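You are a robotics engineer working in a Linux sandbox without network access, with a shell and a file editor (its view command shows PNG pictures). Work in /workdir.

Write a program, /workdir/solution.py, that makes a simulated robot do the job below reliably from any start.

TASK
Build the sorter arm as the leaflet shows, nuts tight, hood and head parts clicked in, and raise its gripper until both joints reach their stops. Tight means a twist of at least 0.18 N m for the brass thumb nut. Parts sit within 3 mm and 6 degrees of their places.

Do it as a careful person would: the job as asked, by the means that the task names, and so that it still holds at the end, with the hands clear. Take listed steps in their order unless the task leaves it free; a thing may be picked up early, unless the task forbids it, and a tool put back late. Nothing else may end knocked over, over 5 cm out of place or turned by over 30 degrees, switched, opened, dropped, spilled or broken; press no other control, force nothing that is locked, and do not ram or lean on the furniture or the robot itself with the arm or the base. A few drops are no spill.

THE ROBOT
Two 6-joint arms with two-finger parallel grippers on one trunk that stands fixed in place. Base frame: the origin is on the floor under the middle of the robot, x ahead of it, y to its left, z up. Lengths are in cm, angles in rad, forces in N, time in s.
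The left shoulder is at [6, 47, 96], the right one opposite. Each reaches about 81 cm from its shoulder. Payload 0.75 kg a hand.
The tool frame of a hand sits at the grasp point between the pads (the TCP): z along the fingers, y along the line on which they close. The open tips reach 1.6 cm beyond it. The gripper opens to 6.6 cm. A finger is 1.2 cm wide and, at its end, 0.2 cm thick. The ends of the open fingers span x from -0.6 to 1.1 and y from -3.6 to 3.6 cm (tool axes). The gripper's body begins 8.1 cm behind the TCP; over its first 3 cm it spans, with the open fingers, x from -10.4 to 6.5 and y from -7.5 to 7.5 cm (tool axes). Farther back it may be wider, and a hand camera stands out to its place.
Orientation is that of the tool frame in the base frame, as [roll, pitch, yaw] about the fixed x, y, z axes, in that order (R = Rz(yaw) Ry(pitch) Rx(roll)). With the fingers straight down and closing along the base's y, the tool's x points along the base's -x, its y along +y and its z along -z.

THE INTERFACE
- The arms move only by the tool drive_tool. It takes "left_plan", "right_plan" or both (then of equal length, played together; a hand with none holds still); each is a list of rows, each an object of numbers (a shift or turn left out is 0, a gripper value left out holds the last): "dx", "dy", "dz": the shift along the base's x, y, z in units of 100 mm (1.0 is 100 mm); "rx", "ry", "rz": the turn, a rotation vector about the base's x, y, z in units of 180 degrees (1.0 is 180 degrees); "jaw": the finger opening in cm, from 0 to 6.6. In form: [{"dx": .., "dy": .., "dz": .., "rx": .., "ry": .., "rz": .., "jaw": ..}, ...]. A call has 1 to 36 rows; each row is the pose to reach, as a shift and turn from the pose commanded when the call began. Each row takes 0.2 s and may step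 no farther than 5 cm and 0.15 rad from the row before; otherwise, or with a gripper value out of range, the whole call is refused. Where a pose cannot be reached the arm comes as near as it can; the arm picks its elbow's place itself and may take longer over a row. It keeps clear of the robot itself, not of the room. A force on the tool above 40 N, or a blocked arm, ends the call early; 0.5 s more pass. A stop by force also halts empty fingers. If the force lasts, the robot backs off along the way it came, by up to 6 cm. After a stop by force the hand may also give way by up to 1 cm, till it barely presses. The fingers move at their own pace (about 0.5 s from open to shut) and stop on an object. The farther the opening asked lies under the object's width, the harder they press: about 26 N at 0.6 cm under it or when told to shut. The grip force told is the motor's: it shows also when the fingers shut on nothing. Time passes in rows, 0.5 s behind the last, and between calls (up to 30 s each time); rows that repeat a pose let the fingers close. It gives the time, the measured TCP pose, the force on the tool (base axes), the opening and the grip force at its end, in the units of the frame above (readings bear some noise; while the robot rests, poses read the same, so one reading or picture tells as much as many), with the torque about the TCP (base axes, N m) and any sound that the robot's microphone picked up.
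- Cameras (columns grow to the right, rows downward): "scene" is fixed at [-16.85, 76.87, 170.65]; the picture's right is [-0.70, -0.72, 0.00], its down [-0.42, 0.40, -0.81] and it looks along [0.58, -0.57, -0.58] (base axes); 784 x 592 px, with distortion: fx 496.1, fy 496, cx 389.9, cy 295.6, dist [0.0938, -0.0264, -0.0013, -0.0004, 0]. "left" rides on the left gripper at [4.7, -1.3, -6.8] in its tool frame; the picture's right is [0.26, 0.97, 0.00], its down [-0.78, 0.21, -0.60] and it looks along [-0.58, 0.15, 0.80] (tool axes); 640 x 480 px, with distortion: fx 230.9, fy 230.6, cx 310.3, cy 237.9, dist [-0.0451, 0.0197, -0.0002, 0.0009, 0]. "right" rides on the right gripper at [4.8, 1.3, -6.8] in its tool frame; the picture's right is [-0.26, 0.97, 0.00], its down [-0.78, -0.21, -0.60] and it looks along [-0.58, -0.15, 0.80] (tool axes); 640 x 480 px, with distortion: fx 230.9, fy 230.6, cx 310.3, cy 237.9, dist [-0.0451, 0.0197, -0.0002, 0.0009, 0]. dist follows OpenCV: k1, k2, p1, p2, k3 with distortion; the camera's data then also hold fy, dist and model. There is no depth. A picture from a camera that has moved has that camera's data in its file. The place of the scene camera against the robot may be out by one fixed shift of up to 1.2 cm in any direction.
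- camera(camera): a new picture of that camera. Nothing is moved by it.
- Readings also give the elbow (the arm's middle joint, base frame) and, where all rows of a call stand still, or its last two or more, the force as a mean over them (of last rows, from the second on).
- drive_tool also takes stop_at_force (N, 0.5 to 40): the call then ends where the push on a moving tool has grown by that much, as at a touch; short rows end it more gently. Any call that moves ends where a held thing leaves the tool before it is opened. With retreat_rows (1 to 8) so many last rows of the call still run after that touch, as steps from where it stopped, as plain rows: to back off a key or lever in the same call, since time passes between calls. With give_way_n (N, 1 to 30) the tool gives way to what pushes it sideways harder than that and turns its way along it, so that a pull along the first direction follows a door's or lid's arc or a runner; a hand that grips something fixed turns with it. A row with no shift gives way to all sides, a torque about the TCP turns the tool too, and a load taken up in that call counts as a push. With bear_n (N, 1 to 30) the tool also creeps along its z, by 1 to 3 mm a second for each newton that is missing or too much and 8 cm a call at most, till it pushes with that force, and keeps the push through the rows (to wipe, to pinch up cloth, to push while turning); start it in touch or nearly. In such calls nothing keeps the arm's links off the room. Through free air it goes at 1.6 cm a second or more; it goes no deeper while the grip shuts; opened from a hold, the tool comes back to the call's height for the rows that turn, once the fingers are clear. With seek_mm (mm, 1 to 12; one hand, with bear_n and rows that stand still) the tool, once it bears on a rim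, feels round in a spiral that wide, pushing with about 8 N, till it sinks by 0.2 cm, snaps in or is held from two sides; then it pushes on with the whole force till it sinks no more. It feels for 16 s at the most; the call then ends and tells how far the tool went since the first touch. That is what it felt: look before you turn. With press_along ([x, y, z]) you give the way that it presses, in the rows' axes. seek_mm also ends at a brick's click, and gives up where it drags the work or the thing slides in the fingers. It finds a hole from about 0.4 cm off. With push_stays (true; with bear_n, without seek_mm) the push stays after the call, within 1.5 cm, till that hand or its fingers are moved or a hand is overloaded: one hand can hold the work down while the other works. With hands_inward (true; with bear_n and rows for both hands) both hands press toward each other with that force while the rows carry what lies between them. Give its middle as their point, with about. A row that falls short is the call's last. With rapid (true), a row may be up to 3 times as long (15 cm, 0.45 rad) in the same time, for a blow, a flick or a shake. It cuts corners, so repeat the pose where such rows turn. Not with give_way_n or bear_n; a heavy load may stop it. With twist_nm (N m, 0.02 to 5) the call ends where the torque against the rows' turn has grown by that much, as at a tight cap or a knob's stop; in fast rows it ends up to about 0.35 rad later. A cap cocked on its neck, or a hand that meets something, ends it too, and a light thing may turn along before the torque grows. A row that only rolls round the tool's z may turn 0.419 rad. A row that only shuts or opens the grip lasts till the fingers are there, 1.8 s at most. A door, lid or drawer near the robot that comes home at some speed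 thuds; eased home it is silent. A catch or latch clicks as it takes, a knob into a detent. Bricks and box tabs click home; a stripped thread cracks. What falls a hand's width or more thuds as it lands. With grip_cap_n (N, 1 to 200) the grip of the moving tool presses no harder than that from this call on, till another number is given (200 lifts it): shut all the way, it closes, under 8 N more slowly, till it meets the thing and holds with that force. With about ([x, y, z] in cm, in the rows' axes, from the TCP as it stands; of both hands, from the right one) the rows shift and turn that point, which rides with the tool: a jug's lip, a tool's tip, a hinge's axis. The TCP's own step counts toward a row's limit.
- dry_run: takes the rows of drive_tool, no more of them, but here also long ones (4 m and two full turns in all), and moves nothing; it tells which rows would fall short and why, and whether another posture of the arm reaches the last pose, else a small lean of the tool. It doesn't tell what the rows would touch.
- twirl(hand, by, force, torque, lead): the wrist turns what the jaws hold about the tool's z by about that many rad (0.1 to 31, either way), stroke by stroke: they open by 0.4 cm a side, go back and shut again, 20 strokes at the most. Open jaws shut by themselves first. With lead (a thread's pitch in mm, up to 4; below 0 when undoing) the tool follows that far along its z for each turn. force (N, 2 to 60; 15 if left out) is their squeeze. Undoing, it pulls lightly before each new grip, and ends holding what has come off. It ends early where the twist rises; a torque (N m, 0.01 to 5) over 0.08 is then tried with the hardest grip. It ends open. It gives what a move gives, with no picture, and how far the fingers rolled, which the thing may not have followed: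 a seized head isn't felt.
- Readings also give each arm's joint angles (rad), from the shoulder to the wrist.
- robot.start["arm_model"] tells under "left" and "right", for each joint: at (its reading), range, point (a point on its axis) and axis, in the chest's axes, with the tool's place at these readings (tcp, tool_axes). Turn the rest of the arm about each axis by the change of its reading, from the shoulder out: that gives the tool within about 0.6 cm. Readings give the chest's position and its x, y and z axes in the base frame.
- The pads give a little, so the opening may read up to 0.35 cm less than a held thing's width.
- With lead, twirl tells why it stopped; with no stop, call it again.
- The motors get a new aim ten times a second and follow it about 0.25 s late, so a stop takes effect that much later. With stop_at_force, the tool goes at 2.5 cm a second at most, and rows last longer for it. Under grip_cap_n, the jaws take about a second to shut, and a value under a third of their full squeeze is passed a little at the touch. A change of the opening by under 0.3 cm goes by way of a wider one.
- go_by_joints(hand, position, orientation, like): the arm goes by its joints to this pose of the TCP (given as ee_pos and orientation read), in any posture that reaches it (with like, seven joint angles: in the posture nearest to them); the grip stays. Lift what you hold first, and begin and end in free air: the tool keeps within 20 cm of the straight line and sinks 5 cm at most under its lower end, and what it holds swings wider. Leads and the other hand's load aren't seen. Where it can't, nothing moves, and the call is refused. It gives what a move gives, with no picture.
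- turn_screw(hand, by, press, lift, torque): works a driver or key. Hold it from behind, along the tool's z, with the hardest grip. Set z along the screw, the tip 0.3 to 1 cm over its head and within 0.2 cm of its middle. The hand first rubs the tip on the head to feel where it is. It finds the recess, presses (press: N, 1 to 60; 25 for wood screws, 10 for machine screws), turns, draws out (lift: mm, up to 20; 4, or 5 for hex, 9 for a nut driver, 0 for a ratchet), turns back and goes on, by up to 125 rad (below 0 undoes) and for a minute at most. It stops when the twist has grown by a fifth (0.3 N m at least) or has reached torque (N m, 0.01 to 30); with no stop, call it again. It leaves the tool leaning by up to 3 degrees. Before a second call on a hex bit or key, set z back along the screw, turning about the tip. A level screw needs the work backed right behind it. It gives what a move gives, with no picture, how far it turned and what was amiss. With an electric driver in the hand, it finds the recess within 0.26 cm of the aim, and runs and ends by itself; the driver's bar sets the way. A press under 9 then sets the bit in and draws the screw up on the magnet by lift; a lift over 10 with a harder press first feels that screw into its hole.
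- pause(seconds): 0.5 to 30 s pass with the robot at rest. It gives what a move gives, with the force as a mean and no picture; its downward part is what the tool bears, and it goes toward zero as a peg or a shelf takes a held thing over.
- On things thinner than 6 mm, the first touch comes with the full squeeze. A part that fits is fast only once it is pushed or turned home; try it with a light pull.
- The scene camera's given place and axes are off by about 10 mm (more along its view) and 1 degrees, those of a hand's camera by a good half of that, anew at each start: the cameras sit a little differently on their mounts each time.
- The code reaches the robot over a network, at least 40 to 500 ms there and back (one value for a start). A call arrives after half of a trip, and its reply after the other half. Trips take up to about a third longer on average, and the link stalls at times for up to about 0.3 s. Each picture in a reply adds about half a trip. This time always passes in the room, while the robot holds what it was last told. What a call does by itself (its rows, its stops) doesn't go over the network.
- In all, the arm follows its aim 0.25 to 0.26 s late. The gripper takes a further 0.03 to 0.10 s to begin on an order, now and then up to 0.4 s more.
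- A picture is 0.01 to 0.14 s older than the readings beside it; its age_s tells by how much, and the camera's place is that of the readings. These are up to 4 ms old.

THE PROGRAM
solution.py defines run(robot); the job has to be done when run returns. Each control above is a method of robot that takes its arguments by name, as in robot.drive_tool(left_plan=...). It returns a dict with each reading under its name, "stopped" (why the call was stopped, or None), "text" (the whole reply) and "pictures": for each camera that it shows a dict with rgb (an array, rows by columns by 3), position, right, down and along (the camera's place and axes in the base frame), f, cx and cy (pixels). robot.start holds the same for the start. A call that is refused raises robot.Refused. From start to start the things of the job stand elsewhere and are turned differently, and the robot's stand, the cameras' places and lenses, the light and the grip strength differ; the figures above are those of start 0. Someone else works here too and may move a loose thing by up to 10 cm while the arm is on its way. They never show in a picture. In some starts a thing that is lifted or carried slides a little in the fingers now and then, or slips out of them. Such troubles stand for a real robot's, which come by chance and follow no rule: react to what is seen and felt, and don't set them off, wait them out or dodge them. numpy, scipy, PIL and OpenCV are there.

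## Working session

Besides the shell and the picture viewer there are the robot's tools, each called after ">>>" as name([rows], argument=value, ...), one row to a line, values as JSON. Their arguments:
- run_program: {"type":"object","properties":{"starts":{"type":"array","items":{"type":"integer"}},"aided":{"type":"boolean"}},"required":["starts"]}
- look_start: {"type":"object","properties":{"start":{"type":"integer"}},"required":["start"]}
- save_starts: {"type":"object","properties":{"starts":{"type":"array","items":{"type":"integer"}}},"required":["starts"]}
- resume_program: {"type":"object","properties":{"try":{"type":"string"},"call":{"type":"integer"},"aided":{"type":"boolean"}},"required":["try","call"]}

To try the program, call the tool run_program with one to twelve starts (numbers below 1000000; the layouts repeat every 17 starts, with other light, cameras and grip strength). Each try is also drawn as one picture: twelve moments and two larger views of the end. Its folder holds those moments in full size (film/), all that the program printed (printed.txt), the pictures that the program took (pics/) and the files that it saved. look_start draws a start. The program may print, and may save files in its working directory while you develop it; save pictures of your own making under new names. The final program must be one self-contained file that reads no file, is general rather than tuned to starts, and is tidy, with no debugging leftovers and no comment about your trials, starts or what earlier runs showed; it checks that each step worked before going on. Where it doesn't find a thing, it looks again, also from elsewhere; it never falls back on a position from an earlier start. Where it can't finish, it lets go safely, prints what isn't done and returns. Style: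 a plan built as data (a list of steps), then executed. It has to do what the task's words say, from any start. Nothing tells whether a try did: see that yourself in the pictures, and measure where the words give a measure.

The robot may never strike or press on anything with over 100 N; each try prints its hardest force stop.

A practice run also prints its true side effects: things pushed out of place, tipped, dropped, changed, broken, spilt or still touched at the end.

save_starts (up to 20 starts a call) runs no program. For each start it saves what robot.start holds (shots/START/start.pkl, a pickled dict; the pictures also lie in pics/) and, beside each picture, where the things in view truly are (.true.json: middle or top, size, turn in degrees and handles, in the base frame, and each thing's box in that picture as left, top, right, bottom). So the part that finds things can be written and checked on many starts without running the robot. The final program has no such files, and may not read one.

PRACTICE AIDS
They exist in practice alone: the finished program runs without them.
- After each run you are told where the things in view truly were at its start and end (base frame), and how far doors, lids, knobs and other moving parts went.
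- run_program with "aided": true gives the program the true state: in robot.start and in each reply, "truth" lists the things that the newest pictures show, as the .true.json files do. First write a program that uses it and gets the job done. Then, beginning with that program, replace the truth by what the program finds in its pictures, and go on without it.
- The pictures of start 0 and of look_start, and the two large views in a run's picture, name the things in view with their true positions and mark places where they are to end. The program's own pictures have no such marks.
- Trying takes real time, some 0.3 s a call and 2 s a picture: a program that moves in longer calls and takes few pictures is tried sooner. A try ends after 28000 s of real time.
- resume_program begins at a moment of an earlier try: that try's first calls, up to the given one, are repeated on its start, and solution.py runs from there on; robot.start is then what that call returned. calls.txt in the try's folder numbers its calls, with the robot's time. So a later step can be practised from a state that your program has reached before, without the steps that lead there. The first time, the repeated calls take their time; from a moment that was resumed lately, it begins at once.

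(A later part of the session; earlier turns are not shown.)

>>> run_program(starts=[500,501,502,503,504,505,506,507,508,509,510,511])

```text
start 500: the program ran to its end; ended at 2661 s after 1686 calls; force stops 0; side effects: none; picture: runs/036_start500/film.png
truly, at the start (base frame, cm): sorter arm base middle [41.5, 6.1, 81.4], turned -90.0 degrees; large servo middle [34.3, 49.0, 76.6], turned -121.0 degrees; servo strap middle [43.6, 47.8, 76.5], turned -95.0 degrees; large servo middle [34.5, 39.6, 76.6], turned 85.0 degrees; servo strap middle [48.5, 47.3, 76.5], turned -95.0 degrees; turret servo middle [38.3, -20.0, 78.4], turned -10.0 degrees; servo board middle [41.6, -44.3, 75.8], turned 7.0 degrees; battery pack middle [34.6, -28.1, 76.4], turned -89.0 degrees; brass thumb nut middle [39.9, 37.8, 76.1], turned 83.0 degrees; brass thumb nut middle [47.1, 31.9, 76.2], turned 105.0 degrees; board hood middle [46.6, -27.1, 76.9], turned 48.0 degrees; wrist servo middle [49.9, -18.9, 77.0], turned -179.0 degrees; wrist camera middle [48.2, -50.4, 77.2], turned 165.0 degrees; claw gripper middle [36.3, -37.2, 76.5], turned 151.0 degrees; upper arm middle [42.5, 10.2, 89.7], turned to -0.0 degrees (shut 0.0, open 30.0); forearm middle [42.5, -1.8, 87.8], turned to -0.0 degrees (shut 0.0, open 25.0)
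truly, at the end (base frame, cm): sorter arm base middle [40.9, 6.4, 81.4], turned -88.0 degrees; large servo middle [36.8, 15.0, 83.5], turned -88.0 degrees; servo strap middle [35.8, 14.9, 85.1], turned -88.0 degrees; large servo middle [46.2, 15.4, 83.5], turned 92.0 degrees; servo strap middle [47.3, 15.4, 85.1], turned -88.0 degrees; turret servo middle [40.2, 21.7, 80.1], turned -88.0 degrees; servo board middle [35.0, 4.0, 78.8], turned -88.0 degrees; battery pack middle [35.3, -5.6, 78.1], turned -88.0 degrees; brass thumb nut middle [35.5, 20.2, 86.1], turned 165.0 degrees; brass thumb nut middle [47.1, 20.6, 86.1], turned -37.0 degrees; board hood middle [34.9, 3.9, 78.6], turned 92.0 degrees; wrist servo middle [42.1, -0.9, 101.2], turned -88.0 degrees; wrist camera middle [42.2, -2.1, 103.9], turned -88.0 degrees; claw gripper middle [42.3, -5.8, 107.4], turned -87.0 degrees; upper arm middle [41.6, 13.2, 91.5], turned to 30.0 degrees (shut 0.0, open 30.0); grey servo tray middle [40.5, 44.4, 75.6], turned -95.0 degrees
truly, parts that move: upper arm turns from 0 (shut) to 30 (open) degrees: -0 at the start, -0 to 30 on the way, 30 at the end; forearm turns from 0 (shut) to 25 (open) degrees: -0 at the start, -0 to 25 on the way, 25 at the end; controller power button slides from 0 (shut) to 2 (open) mm: -0 at the start, -0 to -0 on the way, -0 at the end
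thumb nut 1 on its stud: the nut does not take the thread
thumb nut 1 tight: the nut does not get tight
thumb nut 1 tight: the nut does not get tight
thumb nut 2 tight: the nut does not get tight
The sorter arm is built and raised.

start 501: the program ran to its end; ended at 1085 s after 633 calls; force stops 0; side effects: none; picture: runs/036_start501/film.png
truly, at the start (base frame, cm): sorter arm base middle [46.5, 11.1, 81.4], turned -90.0 degrees; large servo middle [43.4, 49.4, 76.6], turned -100.0 degrees; servo strap middle [49.1, 49.5, 76.5], turned -90.0 degrees; large servo middle [40.9, 40.5, 76.6], turned 90.0 degrees; servo strap middle [54.1, 49.5, 76.5], turned -90.0 degrees; turret servo middle [48.0, -15.8, 78.4], turned -105.0 degrees; servo board middle [52.2, -33.3, 76.2], turned -22.0 degrees; battery pack middle [39.1, -21.2, 76.4], turned -104.0 degrees; brass thumb nut middle [34.7, 42.0, 75.7], turned 123.0 degrees; brass thumb nut middle [47.5, 40.4, 76.1], turned 12.0 degrees; board hood middle [52.3, -25.5, 76.9], turned -90.0 degrees; wrist servo middle [41.3, -42.4, 76.6], turned 27.0 degrees; wrist camera middle [46.0, -41.9, 77.2], turned -40.0 degrees; claw gripper middle [40.4, -35.5, 76.5], turned -177.0 degrees; upper arm middle [47.5, 15.2, 89.7], turned to -0.0 degrees (shut 0.0, open 30.0); forearm middle [47.5, 3.2, 87.8], turned to -0.0 degrees (shut 0.0, open 25.0)
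truly, at the end (base frame, cm): sorter arm base middle [46.3, 11.1, 81.4], turned -89.0 degrees; large servo middle [52.0, 19.9, 83.5], turned 91.0 degrees; servo strap middle [53.0, 20.0, 85.1], turned -89.0 degrees; large servo middle [42.5, 19.8, 83.5], turned -89.0 degrees; servo strap middle [41.4, 19.7, 85.1], turned -89.0 degrees; turret servo middle [46.1, 26.4, 80.1], turned -89.0 degrees; servo board middle [40.4, 8.8, 78.8], turned -89.0 degrees; battery pack middle [40.5, -0.7, 78.1], turned -89.0 degrees; brass thumb nut middle [41.3, 25.0, 86.1], turned -158.0 degrees; brass thumb nut middle [52.9, 25.2, 86.1], turned 93.0 degrees; board hood middle [40.3, 8.8, 78.6], turned -90.0 degrees; wrist servo middle [47.4, 3.7, 101.2], turned -89.0 degrees; wrist camera middle [47.4, 2.6, 103.9], turned -89.0 degrees; claw gripper middle [47.4, -1.2, 107.4], turned -89.0 degrees; upper arm middle [47.2, 17.8, 91.5], turned to 30.0 degrees (shut 0.0, open 30.0); grey servo tray middle [46.5, 45.5, 75.6], turned -90.0 degrees
truly, parts that move: upper arm turns from 0 (shut) to 30 (open) degrees: -0 at the start, -0 to 30 on the way, 30 at the end; forearm turns from 0 (shut) to 25 (open) degrees: -0 at the start, -0 to 25 on the way, 25 at the end; controller power button slides from 0 (shut) to 2 (open) mm: -0 at the start, -0 to -0 on the way, -0 at the end
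The sorter arm is built and raised.

start 502: the program ran to its end; ended at 1183 s after 702 calls; force stops 0; side effects: none; picture: runs/036_start502/film.png
truly, at the start (base frame, cm): sorter arm base middle [41.5, 1.0, 81.4], turned -90.0 degrees; large servo middle [36.9, 39.9, 76.6], turned 76.0 degrees; servo strap middle [44.1, 39.5, 76.5], turned -90.0 degrees; large servo middle [34.6, 30.4, 76.6], turned -176.0 degrees; servo strap middle [49.1, 39.5, 76.5], turned -90.0 degrees; turret servo middle [36.5, -25.0, 78.4], turned -90.0 degrees; servo board middle [44.0, -24.0, 77.0], turned -37.0 degrees; battery pack middle [37.2, -33.1, 76.4], turned -15.0 degrees; brass thumb nut middle [27.5, -0.9, 75.7], turned -146.0 degrees; brass thumb nut middle [29.6, 36.4, 75.7], turned 99.0 degrees; board hood middle [47.3, -35.5, 76.9], turned -90.0 degrees; wrist servo middle [42.2, -52.1, 76.6], turned 132.0 degrees; wrist camera middle [48.1, -56.1, 77.2], turned 95.0 degrees; claw gripper middle [38.7, -42.6, 76.5], turned -90.0 degrees; upper arm middle [42.5, 5.2, 89.7], turned to -0.0 degrees (shut 0.0, open 30.0); forearm middle [42.5, -6.8, 87.8], turned to -0.0 degrees (shut 0.0, open 25.0)
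truly, at the end (base frame, cm): sorter arm base middle [41.3, 1.1, 81.4], turned -89.0 degrees; large servo middle [37.5, 9.8, 83.5], turned -89.0 degrees; servo strap middle [36.5, 9.8, 85.1], turned 91.0 degrees; servo board middle [35.4, -1.1, 78.8], turned -89.0 degrees; battery pack middle [35.5, -10.6, 78.1], turned 91.0 degrees; board hood middle [35.3, -1.2, 78.6], turned -89.0 degrees; grey servo tray middle [41.5, 35.5, 75.6], turned -90.0 degrees; cream head tray middle [41.5, -34.5, 75.6], turned -90.0 degrees; upper arm middle [42.2, 7.8, 91.5], turned to 30.0 degrees (shut 0.0, open 30.0); forearm middle [42.4, -3.6, 99.8], turned to 25.0 degrees (shut 0.0, open 25.0); yellow bolt middle [56.5, -34.0, 76.8], turned -78.0 degrees; yellow nut middle [56.5, -34.0, 76.4], turned -78.0 degrees; big silver bolt middle [60.0, -40.0, 77.1], turned -78.0 degrees; big silver nut middle [60.0, -40.0, 76.5], turned -78.0 degrees
truly, parts that move: upper arm turns from 0 (shut) to 30 (open) degrees: -0 at the start, -0 to 30 on the way, 30 at the end; forearm turns from 0 (shut) to 25 (open) degrees: -0 at the start, -0 to 25 on the way, 25 at the end; controller power button slides from 0 (shut) to 2 (open) mm: -0 at the start, -0 to -0 on the way, -0 at the end
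large servo 2 in its cradle: the large servo is not where it was
The sorter arm is built and raised.

start 503: the program ran to its end; ended at 4391 s after 2668 calls; force stops 0; side effects: none; picture: runs/036_start503/film.png
truly, at the start (base frame, cm): sorter arm base middle [46.5, 6.1, 81.4], turned -90.0 degrees; large servo middle [39.9, 46.4, 76.6], turned -88.0 degrees; servo strap middle [47.4, 44.4, 76.5], turned -88.0 degrees; large servo middle [38.4, 33.1, 76.6], turned 145.0 degrees; servo strap middle [52.4, 44.5, 76.5], turned -88.0 degrees; turret servo middle [49.7, -28.6, 78.4], turned 118.0 degrees; servo board middle [52.0, -21.3, 77.0], turned -90.0 degrees; battery pack middle [39.9, -28.5, 76.4], turned -90.0 degrees; brass thumb nut middle [46.8, 32.4, 76.1], turned -88.0 degrees; brass thumb nut middle [53.3, 30.8, 76.1], turned -134.0 degrees; board hood middle [43.2, -38.1, 76.9], turned 31.0 degrees; wrist servo middle [33.7, -37.0, 76.6], turned 4.0 degrees; wrist camera middle [33.3, -29.5, 77.2], turned -171.0 degrees; claw gripper middle [55.3, -49.0, 76.1], turned -29.0 degrees; upper arm middle [47.5, 10.2, 89.7], turned to -0.0 degrees (shut 0.0, open 30.0); forearm middle [47.5, -1.8, 87.8], turned to -0.0 degrees (shut 0.0, open 25.0)
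truly, at the end (base frame, cm): sorter arm base middle [45.8, 6.4, 81.4], turned -88.0 degrees; large servo middle [51.1, 15.3, 83.5], turned 92.0 degrees; servo strap middle [40.7, 14.9, 85.1], turned 92.0 degrees; large servo middle [41.7, 14.9, 83.5], turned -88.0 degrees; servo strap middle [52.3, 15.3, 85.1], turned 92.0 degrees; turret servo middle [45.2, 21.6, 80.1], turned -88.0 degrees; servo board middle [39.9, 4.0, 78.8], turned -88.0 degrees; battery pack middle [40.3, -5.5, 78.1], turned -88.0 degrees; brass thumb nut middle [52.0, 20.6, 86.1], turned -9.0 degrees; brass thumb nut middle [40.4, 20.1, 86.1], turned -70.0 degrees; board hood middle [39.9, 3.9, 78.6], turned -88.0 degrees; wrist servo middle [47.1, -1.0, 101.2], turned -87.0 degrees; wrist camera middle [47.1, -2.1, 103.9], turned -87.0 degrees; claw gripper middle [47.3, -5.9, 107.4], turned -87.0 degrees; grey servo tray middle [44.9, 40.3, 75.6], turned -88.0 degrees; upper arm middle [46.5, 13.1, 91.5], turned to 30.0 degrees (shut 0.0, open 30.0)
truly, parts that move: upper arm turns from 0 (shut) to 30 (open) degrees: -0 at the start, -0 to 30 on the way, 30 at the end; forearm turns from 0 (shut) to 25 (open) degrees: -0 at the start, -0 to 25 on the way, 25 at the end; controller power button slides from 0 (shut) to 2 (open) mm: -0 at the start, -0 to -0 on the way, -0 at the end
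large servo 2 in its cradle: the large servo is not where it was
thumb nut 1 tight: the nut does not get tight
thumb nut 2 tight: the nut does not get tight
thumb nut 2 tight: the nut does not get tight
thumb nut 2 tight: the nut does not get tight
thumb nut 2 tight: the nut does not get tight
The sorter arm is built and raised.

start 504: the program ran to its end; ended at 1388 s after 870 calls; force stops 0; side effects: none; picture: runs/036_start504/film.png
truly, at the start (base frame, cm): sorter arm base middle [51.5, 1.0, 81.4], turned -90.0 degrees; large servo middle [46.7, 41.7, 76.6], turned -90.0 degrees; servo strap middle [54.1, 39.5, 76.5], turned -90.0 degrees; large servo middle [45.9, 32.0, 76.6], turned 166.0 degrees; servo strap middle [59.1, 39.5, 76.5], turned -90.0 degrees; turret servo middle [47.5, -21.8, 78.4], turned -90.0 degrees; servo board middle [56.5, -24.0, 77.0], turned -91.0 degrees; battery pack middle [44.3, -31.0, 76.4], turned -91.0 degrees; brass thumb nut middle [53.1, 27.5, 76.1], turned -90.0 degrees; brass thumb nut middle [49.4, 53.8, 75.7], turned 68.0 degrees; board hood middle [49.7, -55.6, 76.5], turned -102.0 degrees; wrist servo middle [55.3, -34.0, 77.0], turned 104.0 degrees; wrist camera middle [56.9, -51.0, 77.2], turned 104.0 degrees; claw gripper middle [48.0, -40.1, 76.5], turned -91.0 degrees; forearm middle [52.5, -6.8, 87.8], turned to -0.0 degrees (shut 0.0, open 25.0); upper arm middle [52.5, 5.2, 89.7], turned to -0.0 degrees (shut 0.0, open 30.0)
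truly, at the end (base frame, cm): sorter arm base middle [51.2, 1.2, 81.4], turned -89.0 degrees; large servo middle [56.9, 10.1, 83.5], turned 91.0 degrees; servo strap middle [57.9, 10.0, 85.1], turned -89.0 degrees; large servo middle [47.3, 9.8, 83.5], turned -89.0 degrees; servo strap middle [46.3, 9.9, 85.1], turned 91.0 degrees; turret servo middle [51.0, 16.4, 80.1], turned -89.0 degrees; servo board middle [45.3, -1.1, 78.8], turned -89.0 degrees; battery pack middle [45.4, -10.7, 78.1], turned -89.0 degrees; brass thumb nut middle [46.2, 15.1, 86.1], turned -1.0 degrees; brass thumb nut middle [57.8, 15.3, 86.1], turned 152.0 degrees; board hood middle [45.3, -1.2, 78.6], turned -89.0 degrees; wrist servo middle [52.3, -6.2, 101.2], turned -88.0 degrees; wrist camera middle [52.4, -7.3, 103.9], turned -89.0 degrees; claw gripper middle [52.5, -11.1, 107.4], turned -88.0 degrees; grey servo tray middle [51.5, 35.5, 75.6], turned -90.0 degrees; cream head tray middle [50.9, -32.1, 75.6], turned -91.0 degrees
truly, parts that move: forearm turns from 0 (shut) to 25 (open) degrees: -0 at the start, -0 to 25 on the way, 25 at the end; upper arm turns from 0 (shut) to 30 (open) degrees: -0 at the start, -0 to 30 on the way, 30 at the end; controller power button slides from 0 (shut) to 2 (open) mm: -0 at the start, -0 to -0 on the way, -0 at the end
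The sorter arm is built and raised.

start 505: the program ran to its end; ended at 1169 s after 704 calls; force stops 0; side effects: none; picture: runs/036_start505/film.png
truly, at the start (base frame, cm): sorter arm base middle [41.5, -3.9, 81.4], turned -90.0 degrees; large servo middle [37.6, 39.0, 76.6], turned -57.0 degrees; servo strap middle [44.1, 34.5, 76.5], turned -90.0 degrees; large servo middle [35.9, 25.5, 76.6], turned 90.0 degrees; servo strap middle [49.1, 34.5, 76.5], turned -90.0 degrees; turret servo middle [41.8, -25.1, 78.0], turned 88.0 degrees; servo board middle [30.5, -46.8, 76.8], turned -136.0 degrees; battery pack middle [33.8, -36.4, 76.4], turned -120.0 degrees; brass thumb nut middle [28.7, 34.4, 75.7], turned -74.0 degrees; brass thumb nut middle [48.8, 19.8, 76.1], turned -12.0 degrees; board hood middle [46.8, -42.0, 76.9], turned -178.0 degrees; wrist servo middle [40.1, -57.8, 76.6], turned 95.0 degrees; wrist camera middle [43.2, -47.7, 77.6], turned -74.0 degrees; claw gripper middle [37.9, -47.5, 76.5], turned -90.0 degrees; upper arm middle [42.5, 0.2, 89.7], turned to -0.0 degrees (shut 0.0, open 30.0); forearm middle [42.5, -11.8, 87.8], turned to -0.0 degrees (shut 0.0, open 25.0)
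truly, at the end (base frame, cm): sorter arm base middle [41.3, -3.9, 81.4], turned -89.0 degrees; large servo middle [47.1, 4.9, 83.5], turned 91.0 degrees; servo strap middle [48.0, 4.9, 85.1], turned 91.0 degrees; large servo middle [37.5, 4.8, 83.5], turned -89.0 degrees; servo strap middle [36.5, 4.8, 85.1], turned 91.0 degrees; turret servo middle [41.2, 11.4, 80.1], turned -89.0 degrees; servo board middle [35.4, -6.1, 78.8], turned -89.0 degrees; battery pack middle [35.5, -15.6, 78.1], turned -89.0 degrees; brass thumb nut middle [36.4, 10.0, 86.1], turned 21.0 degrees; brass thumb nut middle [48.0, 10.2, 86.1], turned 84.0 degrees; board hood middle [35.3, -6.2, 78.6], turned 90.0 degrees; wrist servo middle [42.4, -11.3, 101.2], turned -90.0 degrees; wrist camera middle [42.4, -12.4, 103.9], turned -89.0 degrees; claw gripper middle [42.5, -16.2, 107.4], turned -89.0 degrees; cream head tray middle [40.7, -39.5, 75.6], turned -90.0 degrees; grey servo tray middle [41.5, 30.5, 75.6], turned -90.0 degrees
truly, parts that move: upper arm turns from 0 (shut) to 30 (open) degrees: -0 at the start, -0 to 30 on the way, 30 at the end; forearm turns from 0 (shut) to 25 (open) degrees: -0 at the start, -0 to 25 on the way, 25 at the end; controller power button slides from 0 (shut) to 2 (open) mm: -0 at the start, -0 to -0 on the way, -0 at the end
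The sorter arm is built and raised.

start 506: the program ran to its end; ended at 1269 s after 650 calls; force stops 0; side effects: none; picture: runs/036_start506/film.png
truly, at the start (base frame, cm): sorter arm base middle [41.5, 11.1, 81.4], turned -90.0 degrees; large servo middle [34.6, 51.1, 76.6], turned 70.0 degrees; servo strap middle [43.7, 49.8, 76.5], turned -95.0 degrees; large servo middle [34.8, 41.5, 76.6], turned 85.0 degrees; servo strap middle [48.7, 49.4, 76.5], turned -95.0 degrees; turret servo middle [37.0, -14.2, 78.4], turned -161.0 degrees; servo board middle [43.4, -13.7, 77.0], turned -121.0 degrees; battery pack middle [34.2, -23.5, 76.4], turned -89.0 degrees; brass thumb nut middle [28.7, 14.5, 75.7], turned 164.0 degrees; brass thumb nut middle [37.5, 34.6, 76.2], turned 46.0 degrees; board hood middle [46.6, -25.3, 76.9], turned -89.0 degrees; wrist servo middle [45.3, -42.9, 76.6], turned 130.0 degrees; wrist camera middle [47.9, -35.5, 77.6], turned -177.0 degrees; claw gripper middle [39.0, -34.9, 76.5], turned -13.0 degrees; upper arm middle [42.5, 15.2, 89.7], turned to -0.0 degrees (shut 0.0, open 30.0); forearm middle [42.5, 3.2, 87.8], turned to -0.0 degrees (shut 0.0, open 25.0)
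truly, at the end (base frame, cm): sorter arm base middle [41.4, 11.1, 81.4], turned -90.0 degrees; large servo middle [37.6, 19.8, 83.5], turned -90.0 degrees; servo strap middle [36.5, 19.8, 85.1], turned -90.0 degrees; large servo middle [47.1, 19.9, 83.5], turned 90.0 degrees; servo board middle [35.4, 8.9, 78.8], turned -89.0 degrees; battery pack middle [35.5, -0.7, 78.1], turned -89.0 degrees; board hood middle [35.4, 8.8, 78.6], turned -90.0 degrees; upper arm middle [42.3, 17.8, 91.5], turned to 30.0 degrees (shut 0.0, open 30.0); grey servo tray middle [40.8, 46.0, 75.6], turned -95.0 degrees; cream head tray middle [40.8, -24.4, 75.6], turned -89.0 degrees; forearm middle [42.4, 6.4, 99.8], turned to 25.0 degrees (shut 0.0, open 25.0)
truly, parts that move: upper arm turns from 0 (shut) to 30 (open) degrees: -0 at the start, -0 to 30 on the way, 30 at the end; forearm turns from 0 (shut) to 25 (open) degrees: -0 at the start, -0 to 25 on the way, 25 at the end; controller power button slides from 0 (shut) to 2 (open) mm: -0 at the start, -0 to -0 on the way, -0 at the end
The sorter arm is built and raised.

start 507: the program ran to its end; ended at 1129 s after 668 calls; force stops 0; side effects: none; picture: runs/036_start507/film.png
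truly, at the start (base frame, cm): sorter arm base middle [41.5, 11.0, 81.4], turned -90.0 degrees; large servo middle [39.0, 47.9, 76.6], turned 91.0 degrees; servo strap middle [44.2, 50.4, 76.5], turned -90.0 degrees; large servo middle [37.3, 37.1, 76.6], turned -89.0 degrees; servo strap middle [49.2, 50.4, 76.5], turned -90.0 degrees; turret servo middle [45.2, -34.4, 78.4], turned -177.0 degrees; servo board middle [34.4, -13.5, 76.5], turned 1.0 degrees; battery pack middle [44.4, -43.7, 76.0], turned 172.0 degrees; brass thumb nut middle [43.3, 35.2, 76.1], turned 127.0 degrees; brass thumb nut middle [33.7, 46.4, 76.1], turned 6.0 degrees; board hood middle [47.3, -25.5, 76.9], turned -90.0 degrees; wrist servo middle [28.9, -20.4, 76.6], turned 103.0 degrees; wrist camera middle [29.8, -32.3, 77.2], turned 3.0 degrees; claw gripper middle [31.8, -26.5, 76.5], turned 166.0 degrees; upper arm middle [42.5, 15.2, 89.7], turned to -0.0 degrees (shut 0.0, open 30.0); forearm middle [42.5, 3.2, 87.8], turned to -0.0 degrees (shut 0.0, open 25.0)
truly, at the end (base frame, cm): sorter arm base middle [41.2, 11.1, 81.4], turned -89.0 degrees; large servo middle [37.4, 19.8, 83.5], turned -89.0 degrees; servo strap middle [47.9, 20.0, 85.1], turned -89.0 degrees; large servo middle [46.9, 20.0, 83.5], turned 91.0 degrees; servo strap middle [36.4, 19.8, 85.1], turned -89.0 degrees; turret servo middle [41.1, 26.4, 80.1], turned -89.0 degrees; servo board middle [35.3, 8.9, 78.8], turned -89.0 degrees; battery pack middle [35.4, -0.7, 78.1], turned -89.0 degrees; brass thumb nut middle [47.8, 25.2, 86.1], turned -143.0 degrees; brass thumb nut middle [36.2, 25.0, 86.1], turned 75.0 degrees; board hood middle [35.3, 8.8, 78.6], turned -90.0 degrees; wrist servo middle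 [42.3, 3.8, 101.2], turned -88.0 degrees; wrist camera middle [42.4, 2.6, 103.9], turned -90.0 degrees; claw gripper middle [42.4, -1.2, 107.4], turned -89.0 degrees; upper arm middle [42.1, 17.8, 91.5], turned to 30.0 degrees (shut 0.0, open 30.0); grey servo tray middle [41.7, 46.3, 75.6], turned -90.0 degrees
truly, parts that move: upper arm turns from 0 (shut) to 30 (open) degrees: -0 at the start, -0 to 30 on the way, 30 at the end; forearm turns from 0 (shut) to 25 (open) degrees: -0 at the start, -0 to 25 on the way, 25 at the end; controller power button slides from 0 (shut) to 2 (open) mm: -0 at the start, -0 to -0 on the way, -0 at the end
large servo 2 in its cradle: the large servo is not where it was
The sorter arm is built and raised.

start 508: the program ran to its end; ended at 1838 s after 1032 calls; force stops 0; side effects: none; picture: runs/036_start508/film.png
truly, at the start (base frame, cm): sorter arm base middle [35.4, 5.2, 81.4], turned 83.0 degrees; large servo middle [32.0, 41.6, 76.6], turned -112.0 degrees; servo strap middle [38.3, 43.6, 76.5], turned -89.0 degrees; large servo middle [28.5, 29.9, 76.6], turned 83.0 degrees; servo strap middle [43.3, 43.7, 76.5], turned -89.0 degrees; turret servo middle [35.4, -20.6, 78.4], turned -146.0 degrees; servo board middle [43.7, -20.3, 77.0], turned -52.0 degrees; battery pack middle [28.6, -48.0, 76.0], turned -33.0 degrees; brass thumb nut middle [33.7, 53.7, 75.9], turned -99.0 degrees; brass thumb nut middle [44.5, 29.7, 76.1], turned 41.0 degrees; board hood middle [42.3, -30.5, 76.9], turned -90.0 degrees; wrist servo middle [29.1, -23.2, 77.0], turned 134.0 degrees; wrist camera middle [35.9, -27.7, 77.6], turned -21.0 degrees; claw gripper middle [41.9, -45.0, 76.1], turned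 14.0 degrees; forearm middle [35.4, 13.1, 87.8], turned to -0.0 degrees (shut 0.0, open 25.0); upper arm middle [33.9, 1.2, 89.7], turned to -0.0 degrees (shut 0.0, open 30.0)
truly, at the end (base frame, cm): sorter arm base middle [35.3, 4.9, 81.4], turned 83.0 degrees; large servo middle [38.0, -4.2, 83.5], turned 83.0 degrees; servo strap middle [27.5, -2.9, 85.1], turned -97.0 degrees; large servo middle [28.5, -3.1, 83.5], turned -97.0 degrees; servo strap middle [39.0, -4.4, 85.1], turned 83.0 degrees; turret servo middle [33.4, -10.2, 80.1], turned 83.0 degrees; servo board middle [41.5, 6.4, 78.8], turned 83.0 degrees; battery pack middle [42.7, 15.9, 78.1], turned 83.0 degrees; brass thumb nut middle [38.3, -9.5, 86.1], turned -101.0 degrees; brass thumb nut middle [26.8, -8.1, 86.1], turned 125.0 degrees; board hood middle [41.5, 6.4, 78.6], turned 83.0 degrees; wrist servo middle [35.2, 12.4, 101.2], turned 83.0 degrees; wrist camera middle [35.3, 13.5, 103.9], turned 83.0 degrees; claw gripper middle [35.8, 17.3, 107.4], turned 83.0 degrees; forearm middle [34.8, 9.8, 99.8], turned to 25.0 degrees (shut 0.0, open 25.0); grey servo tray middle [35.8, 39.5, 75.6], turned -89.0 degrees
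truly, parts that move: forearm turns from 0 (shut) to 25 (open) degrees: -0 at the start, -0 to 25 on the way, 25 at the end; upper arm turns from 0 (shut) to 30 (open) degrees: -0 at the start, -0 to 30 on the way, 30 at the end; controller power button slides from 0 (shut) to 2 (open) mm: -0 at the start, -0 to -0 on the way, -0 at the end
battery in its bay: the base is not where it was
thumb nut 2 on its stud: the thumb nut lies tilted
The sorter arm is built and raised.

start 509: the program ran to its end; ended at 1168 s after 701 calls; force stops 0; side effects: none; picture: runs/036_start509/film.png
truly, at the start (base frame, cm): sorter arm base middle [36.5, 6.1, 81.4], turned -90.0 degrees; large servo middle [39.4, 32.8, 76.6], turned -12.0 degrees; servo strap middle [39.1, 44.5, 76.5], turned -90.0 degrees; large servo middle [30.9, 35.5, 76.6], turned 90.0 degrees; servo strap middle [44.1, 44.5, 76.5], turned -90.0 degrees; turret servo middle [31.6, -18.6, 78.4], turned -113.0 degrees; servo board middle [43.8, -18.6, 76.9], turned 0.0 degrees; battery pack middle [29.9, -28.5, 76.4], turned -90.0 degrees; brass thumb nut middle [30.0, 56.2, 75.7], turned 150.0 degrees; brass thumb nut middle [23.5, 44.2, 75.7], turned 134.0 degrees; board hood middle [38.4, -31.7, 76.9], turned 52.0 degrees; wrist servo middle [24.8, -15.9, 76.6], turned -25.0 degrees; wrist camera middle [39.5, -50.4, 77.2], turned 111.0 degrees; claw gripper middle [29.7, -42.4, 76.5], turned -108.0 degrees; upper arm middle [37.5, 10.2, 89.7], turned to -0.0 degrees (shut 0.0, open 30.0); forearm middle [37.5, -1.8, 87.8], turned to -0.0 degrees (shut 0.0, open 25.0)
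truly, at the end (base frame, cm): sorter arm base middle [36.3, 6.2, 81.4], turned -89.0 degrees; large servo middle [32.4, 14.9, 83.5], turned -89.0 degrees; servo strap middle [43.1, 15.0, 85.1], turned 91.0 degrees; large servo middle [41.9, 15.0, 83.5], turned 91.0 degrees; servo strap middle [31.4, 14.9, 85.1], turned 91.0 degrees; turret servo middle [36.1, 21.5, 80.1], turned -90.0 degrees; servo board middle [30.3, 3.8, 78.8], turned -89.0 degrees; battery pack middle [30.4, -5.6, 78.1], turned -89.0 degrees; brass thumb nut middle [42.9, 20.2, 86.1], turned -160.0 degrees; brass thumb nut middle [31.3, 20.1, 86.1], turned -158.0 degrees; board hood middle [30.3, 3.9, 78.6], turned -90.0 degrees; claw gripper middle [37.4, -6.1, 107.4], turned -89.0 degrees; grey servo tray middle [36.5, 40.5, 75.6], turned -90.0 degrees; upper arm middle [37.2, 12.9, 91.5], turned to 30.0 degrees (shut 0.0, open 30.0); cream head tray middle [36.5, -29.5, 75.6], turned -90.0 degrees; yellow bolt middle [51.5, -29.0, 76.8], turned -78.0 degrees
truly, parts that move: upper arm turns from 0 (shut) to 30 (open) degrees: -0 at the start, -0 to 30 on the way, 30 at the end; forearm turns from 0 (shut) to 25 (open) degrees: -0 at the start, -0 to 25 on the way, 25 at the end; controller power button slides from 0 (shut) to 2 (open) mm: -0 at the start, -0 to -0 on the way, -0 at the end
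wrist camera in its place: it lies the other way round
The sorter arm is built and raised.

start 510: the program ran to its end; ended at 1275 s after 772 calls; force stops 0; side effects: none; picture: runs/036_start510/film.png
truly, at the start (base frame, cm): sorter arm base middle [51.5, 11.1, 81.4], turned -90.0 degrees; large servo middle [45.1, 55.2, 76.6], turned 104.0 degrees; servo strap middle [54.1, 49.5, 76.5], turned -90.0 degrees; large servo middle [45.8, 37.2, 76.6], turned 84.0 degrees; servo strap middle [59.1, 49.5, 76.5], turned -90.0 degrees; turret servo middle [46.5, -15.0, 78.4], turned -90.0 degrees; servo board middle [58.9, -39.1, 76.5], turned 91.0 degrees; battery pack middle [47.6, -21.9, 76.4], turned 89.0 degrees; brass thumb nut middle [59.2, 61.9, 75.7], turned -137.0 degrees; brass thumb nut middle [54.2, 36.1, 76.1], turned -117.0 degrees; board hood middle [57.3, -25.5, 76.9], turned -90.0 degrees; wrist servo middle [43.1, -42.4, 76.6], turned -125.0 degrees; wrist camera middle [53.3, -32.9, 77.6], turned -11.0 degrees; claw gripper middle [44.5, -33.9, 76.5], turned -95.0 degrees; upper arm middle [52.5, 15.2, 89.7], turned to -0.0 degrees (shut 0.0, open 30.0); forearm middle [52.5, 3.2, 87.8], turned to -0.0 degrees (shut 0.0, open 25.0)
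truly, at the end (base frame, cm): sorter arm base middle [51.2, 11.1, 81.4], turned -89.0 degrees; large servo middle [56.8, 20.0, 83.5], turned 91.0 degrees; servo strap middle [58.0, 20.1, 85.1], turned -89.0 degrees; large servo middle [47.4, 19.8, 83.5], turned -89.0 degrees; servo strap middle [46.4, 19.7, 85.1], turned -89.0 degrees; turret servo middle [51.0, 26.4, 80.1], turned -90.0 degrees; servo board middle [45.2, 8.8, 78.8], turned -89.0 degrees; battery pack middle [45.5, -0.7, 78.1], turned 91.0 degrees; brass thumb nut middle [57.8, 25.2, 86.1], turned -5.0 degrees; board hood middle [45.3, 8.8, 78.6], turned -90.0 degrees; wrist servo middle [52.4, 3.8, 101.2], turned -88.0 degrees; wrist camera middle [52.4, 2.6, 103.9], turned -89.0 degrees; claw gripper middle [52.4, -1.2, 107.4], turned -89.0 degrees; upper arm middle [52.1, 17.8, 91.5], turned to 30.0 degrees (shut 0.0, open 30.0); grey servo tray middle [51.5, 45.5, 75.6], turned -90.0 degrees; forearm middle [52.3, 6.4, 99.8], turned to 25.0 degrees (shut 0.0, open 25.0)
truly, parts that move: upper arm turns from 0 (shut) to 30 (open) degrees: -0 at the start, -0 to 30 on the way, 30 at the end; forearm turns from 0 (shut) to 25 (open) degrees: -0 at the start, -0 to 25 on the way, 25 at the end; controller power button slides from 0 (shut) to 2 (open) mm: -0 at the start, -0 to -0 on the way, -0 at the end
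large servo 2 in its cradle: the large servo is not where it was
servo board on its pins: the servo board lies tilted
The sorter arm is built and raised.

start 511: the program ran to its end; ended at 1477 s after 751 calls; force stops 0; side effects: none; picture: runs/036_start511/film.png
truly, at the start (base frame, cm): sorter arm base middle [51.5, 6.0, 81.4], turned -90.0 degrees; large servo middle [47.1, 48.5, 76.6], turned -32.0 degrees; servo strap middle [53.7, 44.5, 76.5], turned -90.0 degrees; large servo middle [45.5, 35.5, 76.6], turned 90.0 degrees; servo strap middle [58.7, 44.5, 76.5], turned -90.0 degrees; turret servo middle [46.5, -20.0, 78.4], turned -90.0 degrees; servo board middle [57.0, -21.3, 77.0], turned -90.0 degrees; battery pack middle [48.4, -28.1, 76.4], turned 53.0 degrees; brass thumb nut middle [58.3, 34.2, 76.1], turned 162.0 degrees; brass thumb nut middle [54.4, 54.5, 75.9], turned 22.0 degrees; board hood middle [57.3, -30.5, 76.9], turned -90.0 degrees; wrist servo middle [38.9, -31.7, 76.6], turned 146.0 degrees; wrist camera middle [48.9, -46.4, 77.2], turned -101.0 degrees; claw gripper middle [48.7, -37.6, 76.5], turned -90.0 degrees; forearm middle [52.5, -1.8, 87.8], turned to -0.0 degrees (shut 0.0, open 25.0); upper arm middle [52.5, 10.2, 89.7], turned to -0.0 degrees (shut 0.0, open 30.0)
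truly, at the end (base frame, cm): sorter arm base middle [51.4, 6.1, 81.4], turned -90.0 degrees; large servo middle [57.1, 14.9, 83.5], turned 90.0 degrees; servo strap middle [58.2, 14.9, 85.1], turned -90.0 degrees; large servo middle [47.6, 14.8, 83.5], turned -90.0 degrees; servo strap middle [46.5, 14.8, 85.1], turned -90.0 degrees; turret servo middle [51.3, 21.4, 80.1], turned -90.0 degrees; servo board middle [45.4, 3.8, 78.8], turned -89.0 degrees; battery pack middle [45.5, -5.7, 78.1], turned -89.0 degrees; brass thumb nut middle [58.1, 20.1, 86.1], turned 125.0 degrees; brass thumb nut middle [46.5, 20.0, 86.1], turned 7.0 degrees; board hood middle [45.4, 3.8, 78.6], turned -90.0 degrees; wrist servo middle [52.4, -1.3, 101.2], turned -89.0 degrees; wrist camera middle [52.4, -2.4, 103.9], turned -89.0 degrees; claw gripper middle [52.5, -6.2, 107.4], turned -90.0 degrees; grey servo tray middle [51.1, 40.5, 75.6], turned -90.0 degrees; upper arm middle [52.3, 12.8, 91.5], turned to 30.0 degrees (shut 0.0, open 30.0)
truly, parts that move: forearm turns from 0 (shut) to 25 (open) degrees: -0 at the start, -0 to 25 on the way, 25 at the end; upper arm turns from 0 (shut) to 30 (open) degrees: -0 at the start, -0 to 30 on the way, 30 at the end; controller power button slides from 0 (shut) to 2 (open) mm: -0 at the start, -0 to -0 on the way, -0 at the end
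battery in its bay: stopped in row 8 (right hand): the held thing left the tool; the commanded pose is now the measured one
battery in its bay: the battery slipped out of the fingers
thumb nut 1 on its stud: the thumb nut lies tilted
thumb nut 1 on its stud: the thumb nut slipped out of the fingers
The sorter arm is built and raised.
```

```bash
cd /workdir; ls runs/036_start503 runs/036_start503/film | head -30; ls runs/036_start503/pics | wc -l; sed -n '1000,1012p' runs/036_start503/calls.txt | cut -c1-400; cat dev/calls.py; cat dev/log.py; cat dev/aid.py
```

```text
runs/036_start503:
calls.txt
film
film.png
pics
printed.txt
solution.py

runs/036_start503/film:
00_0s.png
01_115s.png
02_246s.png
03_387s.png
04_728s.png
05_1106s.png
06_1511s.png
07_2060s.png
08_2809s.png
09_3279s.png
10_3827s.png
11_4391s.png
588
1000 1718.8 s drive_tool
1001 1720.5 s drive_tool
1002 1722.3 s drive_tool
1003 1724.0 s drive_tool
1004 1725.8 s drive_tool
1005 1727.5 s drive_tool
1006 1729.2 s drive_tool
1007 1731.0 s drive_tool
1008 1732.8 s drive_tool
1009 1734.5 s drive_tool
1010 1736.2 s drive_tool
1011 1737.1 s go_by_joints
1012 1738.8 s drive_tool
from lib import *
from lib import _fmt
run=sys.argv[1].replace('_','_start'); side={'l':'left','r':'right'}[sys.argv[2]]; a,b=int(sys.argv[3]),int(sys.argv[4]); last=None
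for e in read_log(run):
    r=e['r']
    if side+'_ee_pos' in r:
        T=toolpose(r,side)
        if a<=e['n']<=b:
            rows=e['kw'].get(side+'_plan',[]); row=rows[-1] if rows else {}
            print(e['n'],e['name'][:5],len(rows),'cmd',_fmt(np.array([row.get(k,0)*s for k,s in zip(('dx','dy','dz','rx','ry','rz'),(10,10,10,np.pi,np.pi,np.pi))])),'got',_fmt(difference(T,last)),'F',np.array(r[side+'_wrist_force']),'g',r[side+'_finger_gap'],{k:v for k,v in e['kw'].items() if 'plan' not in k} or '',r['stopped'] or '')
        last=T
    elif a<=e['n']<=b: print(e['n'],e['name'])


import pickle as _pk, time as _time, os as _os
class Logged:
    """dev wrapper: records every call"""
    def __init__(s,robot):
        s._r=robot; s.start=robot.start; s.Refused=robot.Refused; s.n=0; s.tag=''; s.truth=[]; s.seen=[]
        s.f=open('log.pkl','wb'); s._put('start',{},robot.start,0)
    def _put(s,name,kw,r,dt):
        d={k:v for k,v in r.items() if k!='pictures'}
        if r.get('truth'):
            s.truth=r['truth']
            for t in r['truth']:
                s.seen=[u for u in s.seen if not (u['name']==t['name'] and (t['name']=='sorter arm base' or norm(np.subtract(u['centre'],t['centre']))<1))][-150:]+[t]
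        if r.get('pictures'):
            d['pictures']={c:{k:v for k,v in p.items() if k!='rgb'} for c,p in r['pictures'].items()}
        _pk.dump(dict(n=s.n,name=name,kw=kw,r=d,dt=dt,tag=s.tag),s.f); s.f.flush()
        if name!='camera' and name!='start':
            extra=r.get('stopped') or ''
            for key in r:
                if not key.startswith(('left','right','chest','stop','head')) and key not in ('stopped','text','t','truth','pictures'): extra+=f' {key}={r[key]}'
            for line in r.get('text','').split('\n'):
                if line and not line.startswith(('left','right','chest','t:','stopped')) and line.split(':')[0] not in r: extra+=' // '+line
                if 'out of reach' in line: extra+=' // '+line
            if extra: note('   !',extra)
    def __getattr__(s,name):
        fn=getattr(s._r,name)
        def call(**kw):
            t=_time.time(); s.n+=1
            r=fn(**kw); s._put(name,kw,r,_time.time()-t); s.reply=r; return r
        return call


_S = {'robot': None, 'bench': None, 'keep': None, 'step': 0}
_NAMES={'large servo':'large servo','servo strap':'strap','turret servo':'turret servo','servo board':'servo board','battery pack':'battery','brass thumb nut':'thumb nut','board hood':'hood','wrist servo':'wrist servo','wrist camera':'wrist camera','claw gripper':'claw'}
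_CENTRE={'large servo':(0,.35,1.25),'strap':(0,0,.3),'thumb nut':(0,0,.7),'turret servo':(0,0,3),'wrist servo':(0,0,1.6),'servo board':(0,0,.8),'battery':(0,0,1),'hood':(0,0,1.5),'wrist camera':(.3,0,2.2),'claw':(2.3,0,1.1)}
def _fmt(a):
    if isinstance(a, np.ndarray):
        if a.shape == (6,): return '[' + ' '.join(f'{v*10:.1f}' for v in a[:3]) + '|' + ' '.join(f'{v/DEG:.1f}' for v in a[3:]) + ']'
        return '[' + ' '.join(f'{v:.2f}' for v in a.ravel()) + ']'
    if isinstance(a, (float, np.floating)): return f'{a:.2f}'
    return str(a)
def note(*a):
    r = _S['robot']
    with open('notes.txt', 'a') as f: f.write(f'{r.n if r else 0} ' + ' '.join(_fmt(x) for x in a) + '\n')
def keep(tag, view, fit):
    r = _S['robot']
    if r is None or not hasattr(fit, 'agree') or len(fit.agree) != len(fit.outline.points): return
    with open('fits.pkl', 'ab') as f:
        _pk.dump(dict(n=r.n, tag=tag, side=view.arm.side, frame=fit.frame, merit=fit.merit, score=fit.score, points=apply(fit.frame, fit.outline.points).astype('f4'), agree=fit.agree.astype('f4'), telling=fit.outline.telling.astype('i1')), f)
def describe(g):
    x = g.tool[:3, 0]; return f'{math.degrees(math.atan2(x[1], x[0])):.0f}/{math.degrees(math.asin(x[2])):.0f}'
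def _truth(name, near):
    r = _S['robot']
    T = [t for t in r.truth if _NAMES.get(t['name']) == name]
    return min(T, key=lambda t: norm(np.array(t['centre']) - near)) if T else None
def check_truth(b, p):
    c = apply(p.frame, _CENTRE[p.kind.name]); T = [t for t in _S['robot'].seen if _NAMES.get(t['name']) == p.kind.name]
    if not T: return 0
    t = min(T, key=lambda t: norm(np.array(t['centre']) - c)); per = 360 / p.kind.folds
    return norm(np.array(t['centre']) - c) + abs((math.degrees(yaw_of(p.frame)) - t['yaw'] + per / 2) % per - per / 2) / 20
def true_error(b, p, target):
    r = _S['robot']; B = [t for t in r.seen if t['name'] == 'sorter arm base']
    t = _truth(p.kind.name, apply(p.frame, _CENTRE[p.kind.name]))
    if not B or t is None: return ''
    base = pose([*B[-1]['centre'][:2], 75.6], rot_z(B[-1]['yaw'] * DEG))
    e = apply(inv(base), t['centre']) - apply(target, _CENTRE[p.kind.name]); per = 360 / p.kind.folds
    return 'T[' + ' '.join(f'{v*10:.1f}' for v in e) + f"|t{t.get('tilt', 0):.0f} {(t['yaw'] - math.degrees(yaw_of(base @ target)) + per / 2) % per - per / 2:.1f}]"
_SEATS = [TURRET_POCKET, BATTERY_BAY, *CRADLES, *STRAP_POSTS, *STUDS, BOARD_PINS, HOOD_PAD, *HEAD_POCKETS]
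_ARM = 'errors gripped in_hand mount aim sense order command bias reading angles gap force twist reply clicks earlier_clicks'.split()
def mark(tag):
    b, r = _S['bench'], _S['robot']
    if b is None: return
    d = dict(step=_S['step'], tag=tag, arms=[{**{k: getattr(a, k) for k in _ARM}, 'reply': {k: v for k, v in a.reply.items() if k not in ('pictures', 'truth')}, 'held': b.parts.index(a.held) if a.held else None, 'grasp': (grasps_of(a.held.kind).index(a.grasp) if a.grasp in grasps_of(a.held.kind) else vars(a.grasp)) if a.held else None} for a in b.arms],
             state=b.calibration.state, cov=b.calibration.covariance, tints=b.tints, base=b.base.frame, seen=r.seen[-40:] if tag == 'look' else r.seen, truth=r.truth, origin=b.origin, lost_at=b.lost_at, shares=b.shares, known=b.base_known, mistakes=[],
             parts=[{**{k: v for k, v in vars(p).items() if k not in ('solid', 'kind')}, 'kind': p.kind.name, 'seat': _SEATS.index(p.seat) if p.seat else None} for p in b.parts])
    _os.makedirs('ck', exist_ok=True); _pk.dump(d, open(f'ck/{r.n}.pkl' if tag != 'look' else f'ck/{r.n}.look', 'wb'))
    if tag != 'look': note('MARK', _S['step'], tag)
def restore(cls, robot, d):
    start = robot.start
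    robot.start = {**start, 'pictures': {s: dict(right=(1, 0, 0), down=(0, 1, 0), along=(0, 0, 1), position=(0, 0, 0)) for s in ('left', 'right')}}
    for s in ('left', 'right'):
        for k, v in (('ee_pos', (30, 0, 100)), ('orientation', (3.1, 0, 3.1)), ('joint angles', [0] * 7), ('finger_gap', 0), ('gripper_force', 0), ('wrist_force', (0, 0, 0)), ('torque', (0, 0, 0))): robot.start.setdefault(f'{s}_{k}', v)
    relax, Arm.relax = Arm.relax, lambda s: None
    b = cls(robot); Arm.relax = relax
    b.parts = []
    for p in d['parts']:
        t = Thing(KINDS[p['kind']].solid, p['frame'], KINDS[p['kind']]); vars(t).update({k: v for k, v in p.items() if k != 'kind'}); t.seat = None if p.get('seat') is None else _SEATS[p['seat']]; b.parts.append(t)
    for a, s in zip(b.arms, d['arms']):
        a.bias = np.zeros(6); a.clicks = a.earlier_clicks = 0; a.gripped = s['in_hand']; vars(a).update(s); a.held = None if s['held'] is None else b.parts[s['held']]; a.grasp = (Grasp(**s['grasp']) if isinstance(s['grasp'], dict) else grasps_of(a.held.kind)[s['grasp']]) if a.held and s.get('grasp') is not None else None
    b.calibration.state, b.calibration.covariance, b.tints, b.base.frame = d['state'], d['cov'], {k: v if isinstance(v, list) else [v] for k, v in d['tints'].items()}, d['base']
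    b.lost_at = d.get('lost_at'); b.shares = d.get('shares', np.zeros(2)); b.base.solid = base_solid(b.shares)
    b.renew_landmarks(); robot.seen = d['seen']; robot.truth = d.get('truth', []); b.origin = d.get('origin'); b.base_known = d.get('known', True); _S['step'] = d['step']
    return b
def begin(cls, robot):
    robot = _S['robot'] = Logged(robot)
    if _RESUME:
        import base64
        d = _pk.loads(base64.b64decode(_RESUME)); b = restore(cls, robot, d); robot.n = _RESUME_AT
    else: b = cls(robot)
    _S['bench'] = b
    return b
def say(b, arm, tag, seat):
    note('  ' + tag, f'q6 {arm.angles[5]:.2f} tw {arm.twist:.3f} gap {arm.gap:.2f}', arm.force, apply(inv(b.base.frame @ seat.frame) @ arm.tool, (0, 0, 1.2)) * 10)
def joints_now():
    r = _S['robot']
    return ' '.join(f"{t['name'][:4]} {t.get('now', t['centre'])}" for t in r.truth if t['name'] in ('forearm', 'upper arm', 'sorter arm base'))
def execute(robot, plan):
    b = begin(Worker, robot)
    while _S['step'] < len(plan):
        step = plan[_S['step']]
        if not carry_out(b, step):
            note('GAVE UP', step.goal); return
        _S['step'] += 1
        mark('step')
    note('FINISHED')
```

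```bash
cd /workdir && python - <<'E'
import re
for run in ('036_start500','036_start503','036_start501'):
    L=[l.split() for l in open(f'runs/{run}/calls.txt') if l[0].isdigit()]
    s=''.join({'drive_tool':'d','camera':'C','go_by_joints':'j'}.get(l[3],'?') for l in L)
    print(run,len(s))
    for i in range(200,min(len(s),1300 if run!='036_start501' else 500),150): print(i, s[i:i+150])
E
ls runs/036_start503/pics | sed -n '1,6p;200,206p'
```

```text
036_start500 1686
200 dCjddCdCdCddCddCdCdddCdCddddddddCjdCCdCddCdCdCjdCjddddCdjdddddddCdddddddCdddddddCdddddddCjjjjdddddddCjjjjdddddddCjdjdddddddCdddddddCdddddjdddCdjdddddd
350 dddddddddjddCdddddddddddddddjddCdjddddddddddddddddjddCdddjdddjddddddddddddddddjddCdddjdddddddddjdddCddjddddddddddddddddjddCdjjdjdddddddddddddddjddCdjd
500 dddddddddjdddCdjddddddddddddddddjddCdjdjdddddjddCdddddjddCdddddjddCddddjddCdddddddddjdddCdCdjddjdddCdjdddddddddddddddddddddjddCdddjdddddjddCdddjdddddd
650 ddddjdddCdddjdddddddjdddCdjddjdddCdjddddddddddjdddCdjddddddjddCddddddddjdddCdjdddddddjddCdddddddddjdddCdjdddddjddCddddddddjdddCdjdddddddddddjdddCddjdd
800 ddddjddCdjddddddddddddjdddCdddjddddddjddCdjddddddjddCdjdddddddjddCdjddddddjddCdjddddddjddCdjdddddjddCdjddddddjddCdCdjddjdjddCdddjdddddddjddCdddddddddj
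950 dddCdjdddddddjddCdddjdddddddjddCddjdddddjddCdddjddddddddjddCdjdddddddjddCdjdddddjdddCdCddCddCdCdddCdCddddddddCjdCjddddCddjdddddddCdddddddCdddddddCdddd
1100 dddCdddddddCdddjdddddddCdddddddCdddddddCddjddjdddCdjddddddddddddddjddCdddjdddddddddddddddjddCdjdddddddddddddddjdddCdjddddddddddddddddjddCddjdddddddddd
1250 dddddddddjddCdjddddddddjdddCdjddddddddjdddCdjddddddddjddCdddddddjddCdddddddddddddddddddjddCdjdddddddjddCddddddddddjdddCdjddddddddjddCdddddddjddCdCdjdd
036_start503 2668
200 dddCddddCjddCdCdCdCddCddCdCdCddddCjddCdCdCddCddCdCddCddCddddddddCjdCjddddCdjdddddddCddjdddddddCdjdddddddCdddddddCdddddddCdddddddCjdjdddddddCjdjddddddd
350 CdddddddddddddddjddCddjjjjddddddddddjdddCddjddddddddddddjdddCdjddddjddCdddjdddjjjdddddddddjddCdjddddddjddCddddddddddjdddCddjdddddddddddddjdddCdjdddddd
500 ddjddCdddddjddCddjdjddjdddddddddjddCdddjdddjdddddddddjddCdddjdddddddddddjddCdjjjjddddddddjddCddjdjddddddddjddCdCdjddjdddCddjddddddddddjddCdddddddddjdd
650 CddjddddddddddddddjdddCdddjdddddddddddjddCddjddjdddddddddddddjddCddddddddddjdddCdCdddCddCddCdCddCdCddddddddCjdCjddddCdjdddddddCdddddddCdddddddCddddddd
800 CdddddddCdddjdddddddCdddddddCdjdddddddCdjddjdddCdjdddddddddddjddCdjddddddddddddjddCdddjdddddddddddddjddCdjdddddddddddddddddjdddCdjdddddddddddddddddjdd
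950 CdddjddddddddddddddjdddCdjdddddddddddddjddCdjdddddddddddddddjddCddjdddddddddddddddddjddCdjdddddddddddddddddjddCddjdddddddddddddddddddddjdddCdddjdddddd
1100 dddddddddjddCdjdddddddddddddddddddjdddCdjddddddddjdddCdCdjddjdjddCddjdddddddddddddddddddjdddCdddjjjjdddddddddddddddjdddCdjddddddjddCdddddddddddddddddj
1250 dddCdddjddddddjddCdddddjddCdddddddddddddddddjddCdjddddddddddddddddddjddCdjddddddjddCddddddddjdddCdjddddddjddCddddddddddddddddjddCdjddddddddddddddddjdd
036_start501 633
200 dCdCdCdddCddCdCdddCdCddddddddCjdCjddddCdjdddddddCdddddddCdddddddCdddddddCddjdddddddCdjdddddddCdddddddCdddjdddddCdjdjddddjdddCdjddddddddjddCdddddjdddCd
350 CdCddCdCdCdCddddddddCjdCjddddCddjdddddddCdddddddCdddddddCjjjjdddddddCdjdddddddCjjjjdddddddCjjjjdddddddCdjdddddddCddddCddddddjddddCdCdCddCddCdCddCjddCd
000_left.json
000_left.png
000_right.json
000_right.png
000_scene.json
000_scene.png
183_right.png
1842_left.json
1842_left.png
1852_left.json
1852_left.png
185_left.json
185_left.png
```

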